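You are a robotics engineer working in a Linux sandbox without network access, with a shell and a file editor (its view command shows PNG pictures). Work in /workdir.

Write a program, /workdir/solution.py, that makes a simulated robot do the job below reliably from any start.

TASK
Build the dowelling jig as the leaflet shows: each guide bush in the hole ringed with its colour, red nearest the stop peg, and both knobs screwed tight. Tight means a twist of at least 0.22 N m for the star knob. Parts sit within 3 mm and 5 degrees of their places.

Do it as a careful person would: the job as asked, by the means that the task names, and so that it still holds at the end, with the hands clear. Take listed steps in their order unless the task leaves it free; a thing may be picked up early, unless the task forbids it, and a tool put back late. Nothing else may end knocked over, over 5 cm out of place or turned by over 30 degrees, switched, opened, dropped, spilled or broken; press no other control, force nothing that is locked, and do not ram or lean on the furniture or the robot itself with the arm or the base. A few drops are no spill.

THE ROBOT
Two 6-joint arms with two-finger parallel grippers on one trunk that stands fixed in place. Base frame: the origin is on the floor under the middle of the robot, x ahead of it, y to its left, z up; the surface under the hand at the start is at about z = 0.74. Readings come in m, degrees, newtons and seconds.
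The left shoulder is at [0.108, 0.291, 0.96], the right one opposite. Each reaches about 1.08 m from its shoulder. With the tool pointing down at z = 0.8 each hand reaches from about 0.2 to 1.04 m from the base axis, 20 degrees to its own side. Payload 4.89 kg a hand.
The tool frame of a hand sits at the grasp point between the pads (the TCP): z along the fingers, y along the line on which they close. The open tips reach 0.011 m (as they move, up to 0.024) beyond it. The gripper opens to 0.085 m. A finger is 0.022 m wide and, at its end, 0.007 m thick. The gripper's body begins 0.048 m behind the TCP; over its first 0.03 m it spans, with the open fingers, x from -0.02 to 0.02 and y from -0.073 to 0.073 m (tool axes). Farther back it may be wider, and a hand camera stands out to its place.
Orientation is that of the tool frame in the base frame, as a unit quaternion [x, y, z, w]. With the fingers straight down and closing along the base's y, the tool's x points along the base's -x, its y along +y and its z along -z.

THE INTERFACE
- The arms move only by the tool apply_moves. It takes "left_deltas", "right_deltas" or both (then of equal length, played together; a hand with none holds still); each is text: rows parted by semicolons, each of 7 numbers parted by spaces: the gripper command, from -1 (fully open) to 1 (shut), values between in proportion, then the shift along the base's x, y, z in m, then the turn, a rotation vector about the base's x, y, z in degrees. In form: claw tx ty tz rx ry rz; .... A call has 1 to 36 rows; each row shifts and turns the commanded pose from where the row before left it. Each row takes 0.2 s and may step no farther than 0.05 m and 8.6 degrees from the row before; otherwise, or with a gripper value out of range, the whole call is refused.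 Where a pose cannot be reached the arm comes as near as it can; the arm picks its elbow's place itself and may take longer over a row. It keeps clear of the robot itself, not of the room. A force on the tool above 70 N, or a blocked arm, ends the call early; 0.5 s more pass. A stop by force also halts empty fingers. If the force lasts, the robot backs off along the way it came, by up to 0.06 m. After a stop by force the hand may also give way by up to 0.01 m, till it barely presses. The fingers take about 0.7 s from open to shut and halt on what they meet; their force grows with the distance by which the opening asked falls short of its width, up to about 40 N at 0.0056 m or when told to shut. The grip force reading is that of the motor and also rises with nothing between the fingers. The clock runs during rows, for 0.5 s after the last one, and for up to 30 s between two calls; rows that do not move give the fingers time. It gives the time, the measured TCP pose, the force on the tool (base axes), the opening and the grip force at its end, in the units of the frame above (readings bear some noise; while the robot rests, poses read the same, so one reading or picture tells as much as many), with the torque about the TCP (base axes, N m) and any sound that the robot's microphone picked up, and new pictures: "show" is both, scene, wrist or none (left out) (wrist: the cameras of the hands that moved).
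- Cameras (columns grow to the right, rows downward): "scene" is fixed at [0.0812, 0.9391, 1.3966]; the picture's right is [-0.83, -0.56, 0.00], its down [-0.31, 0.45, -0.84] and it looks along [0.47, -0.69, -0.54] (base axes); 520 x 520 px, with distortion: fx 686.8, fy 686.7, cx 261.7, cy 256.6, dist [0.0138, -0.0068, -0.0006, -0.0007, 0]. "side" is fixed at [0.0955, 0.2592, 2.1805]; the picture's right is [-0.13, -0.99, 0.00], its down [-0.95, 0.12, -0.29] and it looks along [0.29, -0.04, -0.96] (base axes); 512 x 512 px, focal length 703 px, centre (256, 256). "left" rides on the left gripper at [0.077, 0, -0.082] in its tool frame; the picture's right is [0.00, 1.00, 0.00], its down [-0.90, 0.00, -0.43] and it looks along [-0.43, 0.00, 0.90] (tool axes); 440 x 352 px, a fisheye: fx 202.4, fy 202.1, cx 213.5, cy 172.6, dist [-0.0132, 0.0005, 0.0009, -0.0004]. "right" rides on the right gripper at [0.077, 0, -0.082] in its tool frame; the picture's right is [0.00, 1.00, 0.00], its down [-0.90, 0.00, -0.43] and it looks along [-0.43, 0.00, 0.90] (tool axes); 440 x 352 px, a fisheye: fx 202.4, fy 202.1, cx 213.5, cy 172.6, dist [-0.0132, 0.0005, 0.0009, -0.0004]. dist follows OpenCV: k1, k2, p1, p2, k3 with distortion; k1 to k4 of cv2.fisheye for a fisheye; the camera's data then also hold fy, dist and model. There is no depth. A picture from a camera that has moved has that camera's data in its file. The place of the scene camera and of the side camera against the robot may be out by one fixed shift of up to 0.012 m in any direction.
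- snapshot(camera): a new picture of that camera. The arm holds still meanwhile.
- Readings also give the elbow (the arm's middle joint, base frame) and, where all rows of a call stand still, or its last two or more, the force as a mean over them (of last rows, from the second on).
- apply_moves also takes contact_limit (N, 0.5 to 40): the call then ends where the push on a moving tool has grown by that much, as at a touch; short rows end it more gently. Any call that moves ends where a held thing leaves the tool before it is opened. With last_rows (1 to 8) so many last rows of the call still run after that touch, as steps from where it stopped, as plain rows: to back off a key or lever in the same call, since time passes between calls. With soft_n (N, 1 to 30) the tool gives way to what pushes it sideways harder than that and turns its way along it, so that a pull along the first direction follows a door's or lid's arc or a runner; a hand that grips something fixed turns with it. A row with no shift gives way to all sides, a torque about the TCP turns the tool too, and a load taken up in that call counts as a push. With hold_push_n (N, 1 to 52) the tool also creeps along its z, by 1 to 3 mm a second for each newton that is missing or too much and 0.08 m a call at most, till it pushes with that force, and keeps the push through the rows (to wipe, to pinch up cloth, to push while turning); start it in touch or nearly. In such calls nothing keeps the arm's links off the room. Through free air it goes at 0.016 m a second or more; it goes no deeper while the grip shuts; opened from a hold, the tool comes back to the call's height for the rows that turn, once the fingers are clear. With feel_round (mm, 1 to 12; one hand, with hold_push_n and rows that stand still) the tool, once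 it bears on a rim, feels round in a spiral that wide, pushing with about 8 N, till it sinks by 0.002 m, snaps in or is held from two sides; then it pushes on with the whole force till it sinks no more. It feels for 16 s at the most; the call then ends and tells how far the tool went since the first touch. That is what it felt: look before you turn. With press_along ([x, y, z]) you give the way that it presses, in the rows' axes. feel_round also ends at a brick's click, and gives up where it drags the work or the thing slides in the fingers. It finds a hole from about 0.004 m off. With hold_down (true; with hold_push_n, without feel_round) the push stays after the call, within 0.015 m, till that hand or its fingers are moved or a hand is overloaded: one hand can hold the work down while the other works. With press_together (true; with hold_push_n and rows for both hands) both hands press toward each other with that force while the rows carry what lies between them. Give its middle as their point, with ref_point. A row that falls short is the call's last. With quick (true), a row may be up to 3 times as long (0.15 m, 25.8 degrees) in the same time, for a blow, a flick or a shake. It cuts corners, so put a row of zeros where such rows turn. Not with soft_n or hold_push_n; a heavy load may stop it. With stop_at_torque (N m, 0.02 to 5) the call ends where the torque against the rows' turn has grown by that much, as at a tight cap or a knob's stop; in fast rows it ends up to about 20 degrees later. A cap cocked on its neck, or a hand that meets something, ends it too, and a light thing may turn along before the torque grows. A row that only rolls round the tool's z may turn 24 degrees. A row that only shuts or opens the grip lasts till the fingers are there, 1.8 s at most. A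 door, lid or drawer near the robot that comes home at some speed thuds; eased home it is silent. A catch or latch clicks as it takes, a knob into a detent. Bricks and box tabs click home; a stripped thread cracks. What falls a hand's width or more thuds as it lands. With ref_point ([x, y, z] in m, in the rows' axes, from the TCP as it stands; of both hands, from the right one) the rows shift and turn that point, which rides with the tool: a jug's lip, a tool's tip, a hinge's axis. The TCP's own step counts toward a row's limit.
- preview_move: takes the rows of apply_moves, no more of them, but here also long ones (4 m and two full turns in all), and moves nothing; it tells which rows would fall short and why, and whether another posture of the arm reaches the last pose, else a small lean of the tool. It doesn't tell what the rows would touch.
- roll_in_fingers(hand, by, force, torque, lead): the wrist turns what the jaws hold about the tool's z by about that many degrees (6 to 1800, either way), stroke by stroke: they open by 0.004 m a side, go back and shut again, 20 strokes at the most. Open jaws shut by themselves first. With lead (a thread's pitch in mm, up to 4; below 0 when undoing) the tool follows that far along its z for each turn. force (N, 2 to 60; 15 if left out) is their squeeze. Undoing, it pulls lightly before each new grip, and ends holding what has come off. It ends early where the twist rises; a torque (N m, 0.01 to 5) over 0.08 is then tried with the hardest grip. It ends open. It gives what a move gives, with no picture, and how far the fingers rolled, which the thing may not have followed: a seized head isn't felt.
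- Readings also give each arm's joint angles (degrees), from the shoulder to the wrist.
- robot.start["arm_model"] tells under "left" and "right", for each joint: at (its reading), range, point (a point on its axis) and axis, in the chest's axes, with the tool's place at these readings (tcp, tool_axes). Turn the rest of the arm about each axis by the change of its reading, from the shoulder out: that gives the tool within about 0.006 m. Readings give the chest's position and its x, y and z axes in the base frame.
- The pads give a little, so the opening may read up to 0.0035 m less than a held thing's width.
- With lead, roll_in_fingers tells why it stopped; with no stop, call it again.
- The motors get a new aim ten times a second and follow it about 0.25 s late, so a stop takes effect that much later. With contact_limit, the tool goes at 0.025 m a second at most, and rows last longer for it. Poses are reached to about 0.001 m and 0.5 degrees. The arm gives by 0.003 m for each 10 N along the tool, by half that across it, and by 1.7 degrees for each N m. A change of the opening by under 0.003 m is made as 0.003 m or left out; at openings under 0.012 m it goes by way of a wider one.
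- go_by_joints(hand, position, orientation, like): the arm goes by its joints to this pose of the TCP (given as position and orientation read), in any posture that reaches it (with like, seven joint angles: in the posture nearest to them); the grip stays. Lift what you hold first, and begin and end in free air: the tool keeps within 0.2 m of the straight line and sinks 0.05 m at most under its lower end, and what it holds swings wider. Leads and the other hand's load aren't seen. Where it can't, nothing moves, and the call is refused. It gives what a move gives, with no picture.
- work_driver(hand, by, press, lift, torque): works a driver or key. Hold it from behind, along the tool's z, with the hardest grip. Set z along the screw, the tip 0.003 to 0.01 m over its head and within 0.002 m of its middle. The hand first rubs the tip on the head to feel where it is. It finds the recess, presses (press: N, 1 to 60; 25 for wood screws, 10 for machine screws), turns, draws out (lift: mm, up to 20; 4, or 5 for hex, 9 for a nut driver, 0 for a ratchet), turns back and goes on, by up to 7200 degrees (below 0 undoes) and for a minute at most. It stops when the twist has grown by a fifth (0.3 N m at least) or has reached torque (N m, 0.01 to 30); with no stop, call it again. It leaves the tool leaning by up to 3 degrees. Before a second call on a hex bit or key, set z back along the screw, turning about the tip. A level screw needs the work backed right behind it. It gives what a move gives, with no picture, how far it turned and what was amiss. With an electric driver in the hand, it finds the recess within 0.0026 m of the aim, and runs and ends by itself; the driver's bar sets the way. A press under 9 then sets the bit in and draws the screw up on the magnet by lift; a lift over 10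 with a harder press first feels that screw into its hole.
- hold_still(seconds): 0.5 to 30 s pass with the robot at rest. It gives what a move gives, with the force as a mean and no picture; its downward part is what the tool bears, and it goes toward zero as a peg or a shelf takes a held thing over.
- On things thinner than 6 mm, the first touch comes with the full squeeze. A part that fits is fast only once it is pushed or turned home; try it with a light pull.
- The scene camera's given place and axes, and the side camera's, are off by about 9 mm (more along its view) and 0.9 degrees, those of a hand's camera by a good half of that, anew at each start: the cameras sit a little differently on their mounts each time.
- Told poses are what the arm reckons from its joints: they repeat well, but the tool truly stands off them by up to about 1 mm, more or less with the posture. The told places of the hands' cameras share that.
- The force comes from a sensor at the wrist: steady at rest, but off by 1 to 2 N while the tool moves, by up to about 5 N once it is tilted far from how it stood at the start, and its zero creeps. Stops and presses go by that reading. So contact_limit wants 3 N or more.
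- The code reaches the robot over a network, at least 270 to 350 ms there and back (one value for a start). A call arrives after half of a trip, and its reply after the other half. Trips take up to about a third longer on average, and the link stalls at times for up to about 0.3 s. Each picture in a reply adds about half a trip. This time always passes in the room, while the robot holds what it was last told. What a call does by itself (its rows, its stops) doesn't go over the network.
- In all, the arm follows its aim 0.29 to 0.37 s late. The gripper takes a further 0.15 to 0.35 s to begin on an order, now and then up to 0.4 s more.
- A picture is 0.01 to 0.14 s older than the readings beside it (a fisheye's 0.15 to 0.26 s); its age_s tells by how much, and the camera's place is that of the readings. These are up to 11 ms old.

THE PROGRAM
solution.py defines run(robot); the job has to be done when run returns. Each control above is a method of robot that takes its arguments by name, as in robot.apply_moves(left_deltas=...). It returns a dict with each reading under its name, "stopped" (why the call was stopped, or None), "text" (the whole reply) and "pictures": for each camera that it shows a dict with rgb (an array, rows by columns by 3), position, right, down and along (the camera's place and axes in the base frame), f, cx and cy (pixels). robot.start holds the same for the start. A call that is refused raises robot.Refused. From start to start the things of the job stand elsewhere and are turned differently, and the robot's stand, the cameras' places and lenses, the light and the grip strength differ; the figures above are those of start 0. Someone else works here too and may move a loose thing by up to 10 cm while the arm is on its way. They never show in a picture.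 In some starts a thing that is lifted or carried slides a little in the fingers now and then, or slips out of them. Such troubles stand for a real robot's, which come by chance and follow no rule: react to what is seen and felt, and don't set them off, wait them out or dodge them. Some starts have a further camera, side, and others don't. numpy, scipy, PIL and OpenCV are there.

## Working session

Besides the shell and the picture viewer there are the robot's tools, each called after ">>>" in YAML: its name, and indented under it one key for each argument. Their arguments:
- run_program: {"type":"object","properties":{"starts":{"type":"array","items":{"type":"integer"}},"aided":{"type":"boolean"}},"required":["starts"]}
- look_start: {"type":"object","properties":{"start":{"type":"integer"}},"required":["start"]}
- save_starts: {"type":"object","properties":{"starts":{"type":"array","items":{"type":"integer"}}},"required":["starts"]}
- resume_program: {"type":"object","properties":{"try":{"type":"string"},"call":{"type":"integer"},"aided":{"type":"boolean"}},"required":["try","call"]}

Start 0 reads:
t: 0.0
left_position: [0.6149, 0.4834, 1.0676]
left_orientation: [0.0, 1.0, 0.0, 0.0]
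left_force: [0.0, 0.0, 0.0]
left_wrist_torque: [0.0, 0.0, 0.0]
left_grip_width: 0.0851
left_grasp_force: 0.2
left_joint angles: [-20.4, 7.7, 0.0, 92.8, 100.5, 90.0, -20.4]
left_elbow: [0.1159, 0.433, 1.3809]
right_position: [0.5362, -0.1624, 0.9923]
right_orientation: [0.0, 1.0, 0.0, 0.0]
right_force: [0.0, 0.0, 0.0]
right_wrist_torque: [0.0, 0.0, 0.0]
right_grip_width: 0.0851
right_grasp_force: 0.1
right_joint angles: [14.0, 8.2, 0.0, 103.7, 111.9, 90.0, 14.0]
right_elbow: [0.1171, -0.3979, 1.3809]
chest position: [0.0, 0.0001, 0.9599]
chest axes: [[1.0, 0.0, 0.0], [0.0, 1.0, 0.0], [0.0, 0.0, 1.0]]
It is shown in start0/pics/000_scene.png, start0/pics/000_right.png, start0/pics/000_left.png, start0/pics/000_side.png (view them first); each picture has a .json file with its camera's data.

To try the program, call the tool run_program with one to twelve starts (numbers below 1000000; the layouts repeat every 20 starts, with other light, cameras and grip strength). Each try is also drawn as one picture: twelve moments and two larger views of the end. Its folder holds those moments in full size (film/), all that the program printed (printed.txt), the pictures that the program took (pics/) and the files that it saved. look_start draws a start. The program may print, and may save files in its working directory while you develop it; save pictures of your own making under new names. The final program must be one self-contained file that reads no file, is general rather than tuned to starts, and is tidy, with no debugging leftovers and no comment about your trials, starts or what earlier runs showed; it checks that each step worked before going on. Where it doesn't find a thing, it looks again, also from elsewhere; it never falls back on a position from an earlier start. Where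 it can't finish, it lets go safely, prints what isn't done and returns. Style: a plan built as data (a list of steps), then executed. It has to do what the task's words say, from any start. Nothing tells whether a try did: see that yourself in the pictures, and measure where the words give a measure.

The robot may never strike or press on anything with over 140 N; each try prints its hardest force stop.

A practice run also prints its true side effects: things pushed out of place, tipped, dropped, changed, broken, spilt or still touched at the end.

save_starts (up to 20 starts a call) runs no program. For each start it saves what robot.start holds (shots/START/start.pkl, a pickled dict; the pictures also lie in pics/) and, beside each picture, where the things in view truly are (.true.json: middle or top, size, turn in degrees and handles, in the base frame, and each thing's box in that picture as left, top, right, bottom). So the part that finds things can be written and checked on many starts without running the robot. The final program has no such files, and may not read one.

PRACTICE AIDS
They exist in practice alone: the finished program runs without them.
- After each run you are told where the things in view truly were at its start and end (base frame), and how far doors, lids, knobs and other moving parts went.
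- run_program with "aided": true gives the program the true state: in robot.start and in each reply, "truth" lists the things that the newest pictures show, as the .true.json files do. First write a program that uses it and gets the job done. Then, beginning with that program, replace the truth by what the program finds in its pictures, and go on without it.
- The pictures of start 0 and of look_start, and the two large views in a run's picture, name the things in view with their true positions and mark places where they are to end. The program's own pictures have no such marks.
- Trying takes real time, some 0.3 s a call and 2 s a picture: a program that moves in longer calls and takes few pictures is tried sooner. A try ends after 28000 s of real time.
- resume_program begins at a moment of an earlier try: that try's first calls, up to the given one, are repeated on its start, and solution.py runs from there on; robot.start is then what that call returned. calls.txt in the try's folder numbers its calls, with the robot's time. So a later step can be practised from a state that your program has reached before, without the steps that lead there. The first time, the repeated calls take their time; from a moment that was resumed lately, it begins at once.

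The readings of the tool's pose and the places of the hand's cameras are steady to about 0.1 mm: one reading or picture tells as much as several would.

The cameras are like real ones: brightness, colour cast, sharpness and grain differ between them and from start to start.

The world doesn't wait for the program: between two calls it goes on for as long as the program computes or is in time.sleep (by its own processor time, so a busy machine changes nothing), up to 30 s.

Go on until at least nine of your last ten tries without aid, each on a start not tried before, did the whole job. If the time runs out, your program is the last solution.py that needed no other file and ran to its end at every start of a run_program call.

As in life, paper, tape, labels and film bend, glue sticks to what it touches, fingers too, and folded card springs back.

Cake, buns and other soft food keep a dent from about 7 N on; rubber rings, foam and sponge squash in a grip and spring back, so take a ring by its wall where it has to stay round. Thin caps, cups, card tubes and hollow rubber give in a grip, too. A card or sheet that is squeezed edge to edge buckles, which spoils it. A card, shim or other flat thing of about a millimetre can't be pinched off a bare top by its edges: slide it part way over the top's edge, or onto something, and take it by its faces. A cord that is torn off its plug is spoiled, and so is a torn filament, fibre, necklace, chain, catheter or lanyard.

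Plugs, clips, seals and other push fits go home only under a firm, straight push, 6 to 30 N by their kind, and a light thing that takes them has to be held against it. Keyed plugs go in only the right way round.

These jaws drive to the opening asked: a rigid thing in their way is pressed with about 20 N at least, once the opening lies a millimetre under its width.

```bash
cd /workdir; ls -laR . | head -50; for f in start0/pics/*.json; do echo $f; cat $f; echo; done; nproc; free -g; python3 -c "import cv2, scipy, numpy; print(cv2.__version__, scipy.__version__, numpy.__version__)"
```

```text
.:
total 16
drwxr-xr-x  4 agent agent 4096 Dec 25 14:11 .
drwxr-xr-x 22 root  root  4096 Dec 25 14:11 ..
drwxr-xr-x  2 agent agent 4096 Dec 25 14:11 pics
drwxr-xr-x  3 agent agent 4096 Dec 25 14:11 start0

./pics:
total 8
drwxr-xr-x 2 agent agent 4096 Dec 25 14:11 .
drwxr-xr-x 4 agent agent 4096 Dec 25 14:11 ..

./start0:
total 12
drwxr-xr-x 3 agent agent 4096 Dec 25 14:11 .
drwxr-xr-x 4 agent agent 4096 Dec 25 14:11 ..
drwxr-xr-x 2 agent agent 4096 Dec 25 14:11 pics

./start0/pics:
total 1288
drwxr-xr-x 2 agent agent   4096 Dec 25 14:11 .
drwxr-xr-x 3 agent agent   4096 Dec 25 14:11 ..
-rw-r--r-- 1 agent agent    269 Jan  1  1970 000_left.json
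-rw-r--r-- 1 agent agent 246694 Jan  1  1970 000_left.png
-rw-r--r-- 1 agent agent    266 Jan  1  1970 000_right.json
-rw-r--r-- 1 agent agent 236133 Jan  1  1970 000_right.png
-rw-r--r-- 1 agent agent    278 Jan  1  1970 000_scene.json
-rw-r--r-- 1 agent agent 403318 Jan  1  1970 000_scene.png
-rw-r--r-- 1 agent agent    199 Jan  1  1970 000_side.json
-rw-r--r-- 1 agent agent 398053 Jan  1  1970 000_side.png
start0/pics/000_left.json
{"position": [0.538, 0.4824, 1.1489], "right": [0.0, 1.0, -0.0003], "down": [0.9027, 0.0001, 0.4304], "along": [0.4304, -0.0004, -0.9027], "f": 202.4, "cx": 213.5, "cy": 172.6, "fy": 202.1, "dist": [-0.0132, 0.0005, 0.0009, -0.0004], "model": "fisheye", "age_s": 0.176}
start0/pics/000_right.json
{"position": [0.4592, -0.1621, 1.0756], "right": [-0.0001, 1.0, -0.0], "down": [0.9025, 0.0, 0.4308], "along": [0.4308, -0.0, -0.9025], "f": 202.4, "cx": 213.5, "cy": 172.6, "fy": 202.1, "dist": [-0.0132, 0.0005, 0.0009, -0.0004], "model": "fisheye", "age_s": 0.196}
start0/pics/000_scene.json
{"position": [0.0812, 0.9391, 1.3966], "right": [-0.8272, -0.562, 0.0], "down": [-0.3052, 0.4492, -0.8397], "along": [0.4719, -0.6946, -0.5431], "f": 686.8, "cx": 261.7, "cy": 256.6, "fy": 686.7, "dist": [0.0138, -0.0068, -0.0006, -0.0007, 0], "model": "radial", "age_s": 0.117}
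start0/pics/000_side.json
{"position": [0.0955, 0.2592, 2.1805], "right": [-0.1302, -0.9915, 0.0], "down": [-0.9488, 0.1246, -0.2903], "along": [0.2879, -0.0378, -0.9569], "f": 703.4, "cx": 256.0, "cy": 256.0, "age_s": 0.107}
2
               total        used        free      shared  buff/cache   available
Mem:               3           0           3           0           0           3
Swap:              0           0           0
4.12.0 1.16.1 2.3.5
```

View /workdir/start0/pics/000_scene.png

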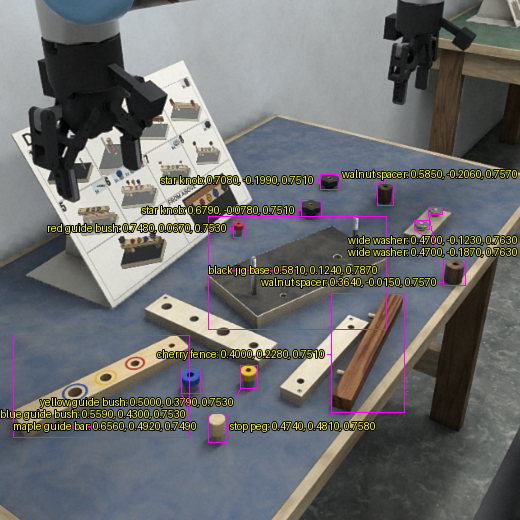

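View /workdir/start0/pics/000_right.png

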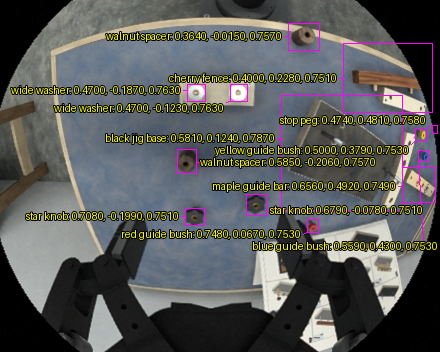

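View /workdir/start0/pics/000_left.png

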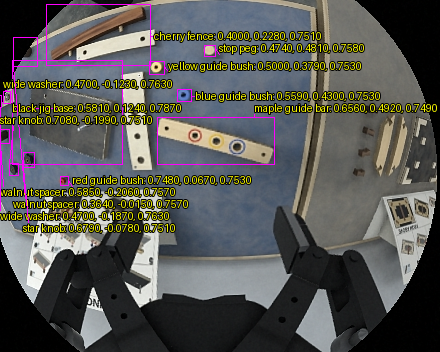

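View /workdir/start0/pics/000_side.png

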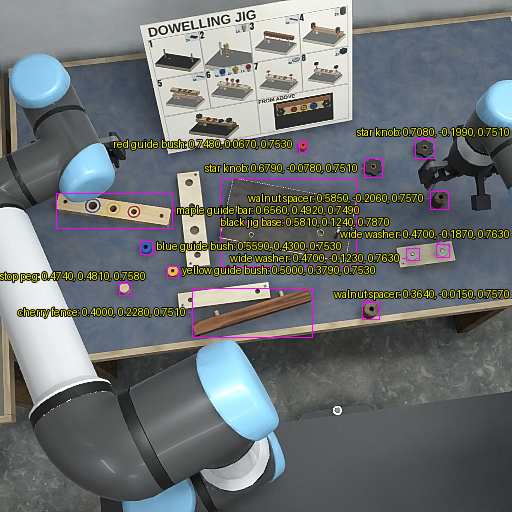

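>>> save_starts:
  starts: [0,1,2,3,4,5,6,7,8,9,10,11,12,13,14,15,16,17,18,19]

```text
shots/0: start.pkl, pics/000_scene.true.json, pics/000_right.true.json, pics/000_left.true.json, pics/000_side.true.json
shots/1: start.pkl, pics/000_scene.true.json, pics/000_right.true.json, pics/000_left.true.json, pics/000_side.true.json
shots/2: start.pkl, pics/000_scene.true.json, pics/000_right.true.json, pics/000_left.true.json, pics/000_side.true.json
shots/3: start.pkl, pics/000_scene.true.json, pics/000_right.true.json, pics/000_left.true.json, pics/000_side.true.json
shots/4: start.pkl, pics/000_scene.true.json, pics/000_right.true.json, pics/000_left.true.json, pics/000_side.true.json
shots/5: start.pkl, pics/000_scene.true.json, pics/000_right.true.json, pics/000_left.true.json, pics/000_side.true.json
shots/6: start.pkl, pics/000_scene.true.json, pics/000_right.true.json, pics/000_left.true.json, pics/000_side.true.json
shots/7: start.pkl, pics/000_scene.true.json, pics/000_right.true.json, pics/000_left.true.json, pics/000_side.true.json
shots/8: start.pkl, pics/000_scene.true.json, pics/000_right.true.json, pics/000_left.true.json, pics/000_side.true.json
shots/9: start.pkl, pics/000_scene.true.json, pics/000_right.true.json, pics/000_left.true.json, pics/000_side.true.json
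shots/10: start.pkl, pics/000_scene.true.json, pics/000_right.true.json, pics/000_left.true.json, pics/000_side.true.json
shots/11: start.pkl, pics/000_scene.true.json, pics/000_right.true.json, pics/000_left.true.json, pics/000_side.true.json
shots/12: start.pkl, pics/000_scene.true.json, pics/000_right.true.json, pics/000_left.true.json, pics/000_side.true.json
shots/13: start.pkl, pics/000_scene.true.json, pics/000_right.true.json, pics/000_left.true.json, pics/000_side.true.json
shots/14: start.pkl, pics/000_scene.true.json, pics/000_right.true.json, pics/000_left.true.json, pics/000_side.true.json
shots/15: start.pkl, pics/000_scene.true.json, pics/000_right.true.json, pics/000_left.true.json, pics/000_side.true.json
shots/16: start.pkl, pics/000_scene.true.json, pics/000_right.true.json, pics/000_left.true.json, pics/000_side.true.json
shots/17: start.pkl, pics/000_scene.true.json, pics/000_right.true.json, pics/000_left.true.json, pics/000_side.true.json
shots/18: start.pkl, pics/000_scene.true.json, pics/000_right.true.json, pics/000_left.true.json, pics/000_side.true.json
shots/19: start.pkl, pics/000_scene.true.json, pics/000_right.true.json, pics/000_left.true.json, pics/000_side.true.json
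```

>>> look_start:
  start: 1

```text
t: 0.0
left_position: [0.5565, 0.2382, 1.0868]
left_orientation: [0.001, 1.0, 0.0, 0.0]
left_force: [0.0, 0.0, 0.0]
left_wrist_torque: [0.0, 0.0, 0.0]
left_grip_width: 0.0853
left_grasp_force: 0.0
left_joint angles: [5.4, 3.2, 0.0, 95.0, 98.1, 90.0, 5.4]
left_elbow: [0.0831, 0.4112, 1.384]
right_position: [0.5881, -0.2542, 1.0769]
right_orientation: [0.0, 1.0, 0.0, 0.0]
right_force: [0.0, 0.0, 0.0]
right_wrist_torque: [0.0, 0.0, 0.0]
right_grip_width: 0.0853
right_grasp_force: 0.1
right_joint angles: [3.4, 6.8, 0.0, 92.5, 99.3, 90.0, 3.4]
right_elbow: [0.1101, -0.41, 1.3819]
chest position: [-0.0001, -0.0002, 0.96]
chest axes: [[1.0, 0.0, 0.0], [0.0, 1.0, 0.0], [0.0, 0.0, 1.0]]
pictures: runs/002_start1/pics/000_scene.png, runs/002_start1/pics/000_right.png, runs/002_start1/pics/000_left.png, runs/002_start1/pics/000_side.png
```

```bash
cd /workdir; ls shots/0 shots/0/pics; cat shots/0/pics/000_side.true.json; echo; python3 -c "
import pickle
d=pickle.load(open('shots/0/start.pkl','rb'))
for k,v in d.items():
    if k=='pictures':
        for c,p in v.items(): print(c,{kk:(vv.shape if kk=='rgb' else vv) for kk,vv in p.items()})
    else: print(k,repr(v))
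"
```

```text
shots/0:
pics
start.pkl

shots/0/pics:
000_left.json
000_left.png
000_left.true.json
000_right.json
000_right.png
000_right.true.json
000_scene.json
000_scene.png
000_scene.true.json
000_side.json
000_side.png
000_side.true.json
{"time_s": 0.0, "things": [{"name": "black jig base", "centre": [0.581, 0.124, 0.787], "size": [0.27, 0.14, 0.093], "yaw": 71.0, "tilt": 0, "foot_top_z": [0.74, 0.833], "box": [220, 178, 356, 266]}, {"name": "stop peg", "centre": [0.474, 0.481, 0.758], "size": [0.02, 0.02, 0.036], "yaw": -26.0, "tilt": 0, "foot_top_z": [0.74, 0.776], "box": [119, 283, 131, 295]}, {"name": "cherry fence", "centre": [0.4, 0.228, 0.751], "size": [0.25, 0.022, 0.039], "yaw": 100.0, "tilt": 90, "foot_top_z": [0.74, 0.762], "box": [192, 288, 312, 337]}, {"name": "red guide bush", "centre": [0.748, 0.067, 0.753], "size": [0.019, 0.019, 0.026], "yaw": -166.0, "tilt": 0, "foot_top_z": [0.74, 0.766], "box": [299, 141, 307, 152]}, {"name": "yellow guide bush", "centre": [0.5, 0.379, 0.753], "size": [0.022, 0.022, 0.026], "yaw": 116.0, "tilt": 0, "foot_top_z": [0.74, 0.766], "box": [167, 266, 178, 277]}, {"name": "blue guide bush", "centre": [0.559, 0.43, 0.753], "size": [0.025, 0.025, 0.026], "yaw": -159.0, "tilt": 0, "foot_top_z": [0.74, 0.766], "box": [140, 241, 152, 254]}, {"name": "maple guide bar", "centre": [0.656, 0.492, 0.749], "size": [0.246, 0.038, 0.018], "yaw": 74.0, "tilt": 0, "foot_top_z": [0.74, 0.758], "box": [56, 193, 172, 228]}, {"name": "walnut spacer", "centre": [0.585, -0.206, 0.757], "size": [0.03, 0.03, 0.034], "yaw": 157.0, "tilt": 0, "foot_top_z": [0.74, 0.774], "box": [430, 191, 448, 209]}, {"name": "wide washer", "centre": [0.47, -0.123, 0.763], "size": [0.026, 0.026, 0.003], "yaw": -90.0, "tilt": 0, "foot_top_z": [0.762, 0.765], "box":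 [406, 248, 419, 260]}, {"name": "walnut spacer", "centre": [0.364, -0.015, 0.757], "size": [0.03, 0.03, 0.034], "yaw": 139.0, "tilt": 0, "foot_top_z": [0.74, 0.774], "box": [362, 302, 379, 319]}, {"name": "wide washer", "centre": [0.47, -0.187, 0.763], "size": [0.026, 0.026, 0.003], "yaw": -90.0, "tilt": 0, "foot_top_z": [0.762, 0.765], "box": [436, 244, 449, 257]}, {"name": "star knob", "centre": [0.708, -0.199, 0.751], "size": [0.041, 0.036, 0.022], "yaw": -127.0, "tilt": 0, "foot_top_z": [0.74, 0.762], "box": [415, 139, 434, 158]}, {"name": "star knob", "centre": [0.679, -0.078, 0.751], "size": [0.041, 0.036, 0.022], "yaw": 61.0, "tilt": 0, "foot_top_z": [0.74, 0.762], "box": [364, 158, 382, 177]}]}
stopped None
text 't: 0.0\nleft_position: [0.6149, 0.4834, 1.0676]\nleft_orientation: [0.0, 1.0, 0.0, 0.0]\nleft_force: [0.0, 0.0, 0.0]\nleft_wrist_torque: [0.0, 0.0, 0.0]\nleft_grip_width: 0.0851\nleft_grasp_force: 0.2\nleft_joint angles: [-20.4, 7.7, 0.0, 92.8, 100.5, 90.0, -20.4]\nleft_elbow: [0.1159, 0.433, 1.3809]\nright_position: [0.5362, -0.1624, 0.9923]\nright_orientation: [0.0, 1.0, 0.0, 0.0]\nright_force: [0.0, 0.0, 0.0]\nright_wrist_torque: [0.0, 0.0, 0.0]\nright_grip_width: 0.0851\nright_grasp_force: 0.1\nright_joint angles: [14.0, 8.2, 0.0, 103.7, 111.9, 90.0, 14.0]\nright_elbow: [0.1171, -0.3979, 1.3809]\nchest position: [0.0, 0.0001, 0.9599]\nchest axes: [[1.0, 0.0, 0.0], [0.0, 1.0, 0.0], [0.0, 0.0, 1.0]]'
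t 0.0
left_position [0.6149, 0.4834, 1.0676]
left_orientation [0.0, 1.0, 0.0, 0.0]
left_force [0.0, 0.0, 0.0]
left_wrist_torque [0.0, 0.0, 0.0]
left_grip_width 0.0851
left_grasp_force 0.2
left_joint angles [-20.4, 7.7, 0.0, 92.8, 100.5, 90.0, -20.4]
left_elbow [0.1159, 0.433, 1.3809]
right_position [0.5362, -0.1624, 0.9923]
right_orientation [0.0, 1.0, 0.0, 0.0]
right_force [0.0, 0.0, 0.0]
right_wrist_torque [0.0, 0.0, 0.0]
right_grip_width 0.0851
right_grasp_force 0.1
right_joint angles [14.0, 8.2, 0.0, 103.7, 111.9, 90.0, 14.0]
right_elbow [0.1171, -0.3979, 1.3809]
chest position [0.0, 0.0001, 0.9599]
chest axes [[1.0, 0.0, 0.0], [0.0, 1.0, 0.0], [0.0, 0.0, 1.0]]
scene {'position': array([0.0812, 0.9391, 1.3966]), 'right': array([-0.8272, -0.562 ,  0.    ]), 'down': array([-0.3052,  0.4492, -0.8397]), 'along': array([ 0.4719, -0.6946, -0.5431]), 'f': 686.8, 'cx': 261.7, 'cy': 256.6, 'fy': 686.7, 'dist': array([ 0.0138, -0.0068, -0.0006, -0.0007,  0.    ]), 'model': 'radial', 'age_s': 0.117, 'rgb': (520, 520, 3)}
right {'position': array([ 0.4592, -0.1621,  1.0756]), 'right': array([-1.e-04,  1.e+00, -0.e+00]), 'down': array([0.9025, 0.    , 0.4308]), 'along': array([ 0.4308, -0.    , -0.9025]), 'f': 202.4, 'cx': 213.5, 'cy': 172.6, 'fy': 202.1, 'dist': array([-0.0132,  0.0005,  0.0009, -0.0004]), 'model': 'fisheye', 'age_s': 0.196, 'rgb': (352, 440, 3)}
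left {'position': array([0.538 , 0.4824, 1.1489]), 'right': array([ 0.e+00,  1.e+00, -3.e-04]), 'down': array([9.027e-01, 1.000e-04, 4.304e-01]), 'along': array([ 4.304e-01, -4.000e-04, -9.027e-01]), 'f': 202.4, 'cx': 213.5, 'cy': 172.6, 'fy': 202.1, 'dist': array([-0.0132,  0.0005,  0.0009, -0.0004]), 'model': 'fisheye', 'age_s': 0.176, 'rgb': (352, 440, 3)}
side {'position': array([0.0955, 0.2592, 2.1805]), 'right': array([-0.1302, -0.9915,  0.    ]), 'down': array([-0.9488,  0.1246, -0.2903]), 'along': array([ 0.2879, -0.0378, -0.9569]), 'f': 703.4, 'cx': 256.0, 'cy': 256.0, 'age_s': 0.107, 'rgb': (512, 512, 3)}
arm_model {'left': {'at': [-20.39, 7.68, 0.0, 92.83, 100.5, 90.02, -20.38], 'range': [[-170.0, 170.0], [-95.0, 112.0], [0.0, 0.0], [2.0, 164.0], [-66.0, 273.0], [-170.0, 170.0], [-175.0, 175.0]], 'point': [[0.06, 0.42, 0.0], [0.1081, 0.2906, 0.0], [0.1081, 0.2906, 0.0], [0.1157, 0.4332, 0.4212], [0.477, 0.5675, 0.3497], [0.5212, 0.4484, 0.3497], [0.6149, 0.4833, 0.2496]], 'axis': [[0.0, 0.0, -1.0], [-0.3484, 0.9374, 0.0], [0.0, 0.0, 0.0], [-0.3484, 0.9374, 0.0], [0.3484, -0.9374, 0.0], [0.9374, 0.3484, -0.0003], [0.0004, -0.0003, 1.0]], 'slides': [False, False, False, False, False, False, False], 'tcp': [0.6148, 0.4833, 0.1076], 'tool_axes': [[-1.0, -0.0002, 0.0004], [-0.0002, 1.0, 0.0003], [-0.0004, 0.0003, -1.0]]}, 'right': {'at': [14.04, 8.24, 0.0, 103.69, 111.93, 89.98, 14.02], 'range': [[-170.0, 170.0], [-95.0, 112.0], [0.0, 0.0], [2.0, 164.0], [-66.0, 273.0], [-170.0, 170.0], [-175.0, 175.0]], 'point': [[0.06, -0.42, 0.0], [0.0265, -0.2861, 0.0], [0.0265, -0.2861, 0.0], [0.1174, -0.3984, 0.4206], [0.4701, -0.3102, 0.2742], [0.4393, -0.187, 0.2742], [0.5363, -0.1627, 0.1742]], 'axis': [[0.0, 0.0, 1.0], [-0.2427, 0.9701, 0.0], [0.0, 0.0, 0.0], [-0.2427, 0.9701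, 0.0], [0.2427, -0.9701, 0.0], [-0.9701, -0.2427, -0.0001], [0.0, 0.0003, -1.0]], 'slides': [False, False, False, False, False, False, False], 'tcp': [0.5363, -0.1626, 0.0322], 'tool_axes': [[-1.0, -0.0004, 0.0], [-0.0004, 1.0, 0.0003], [0.0, 0.0003, -1.0]]}}
```

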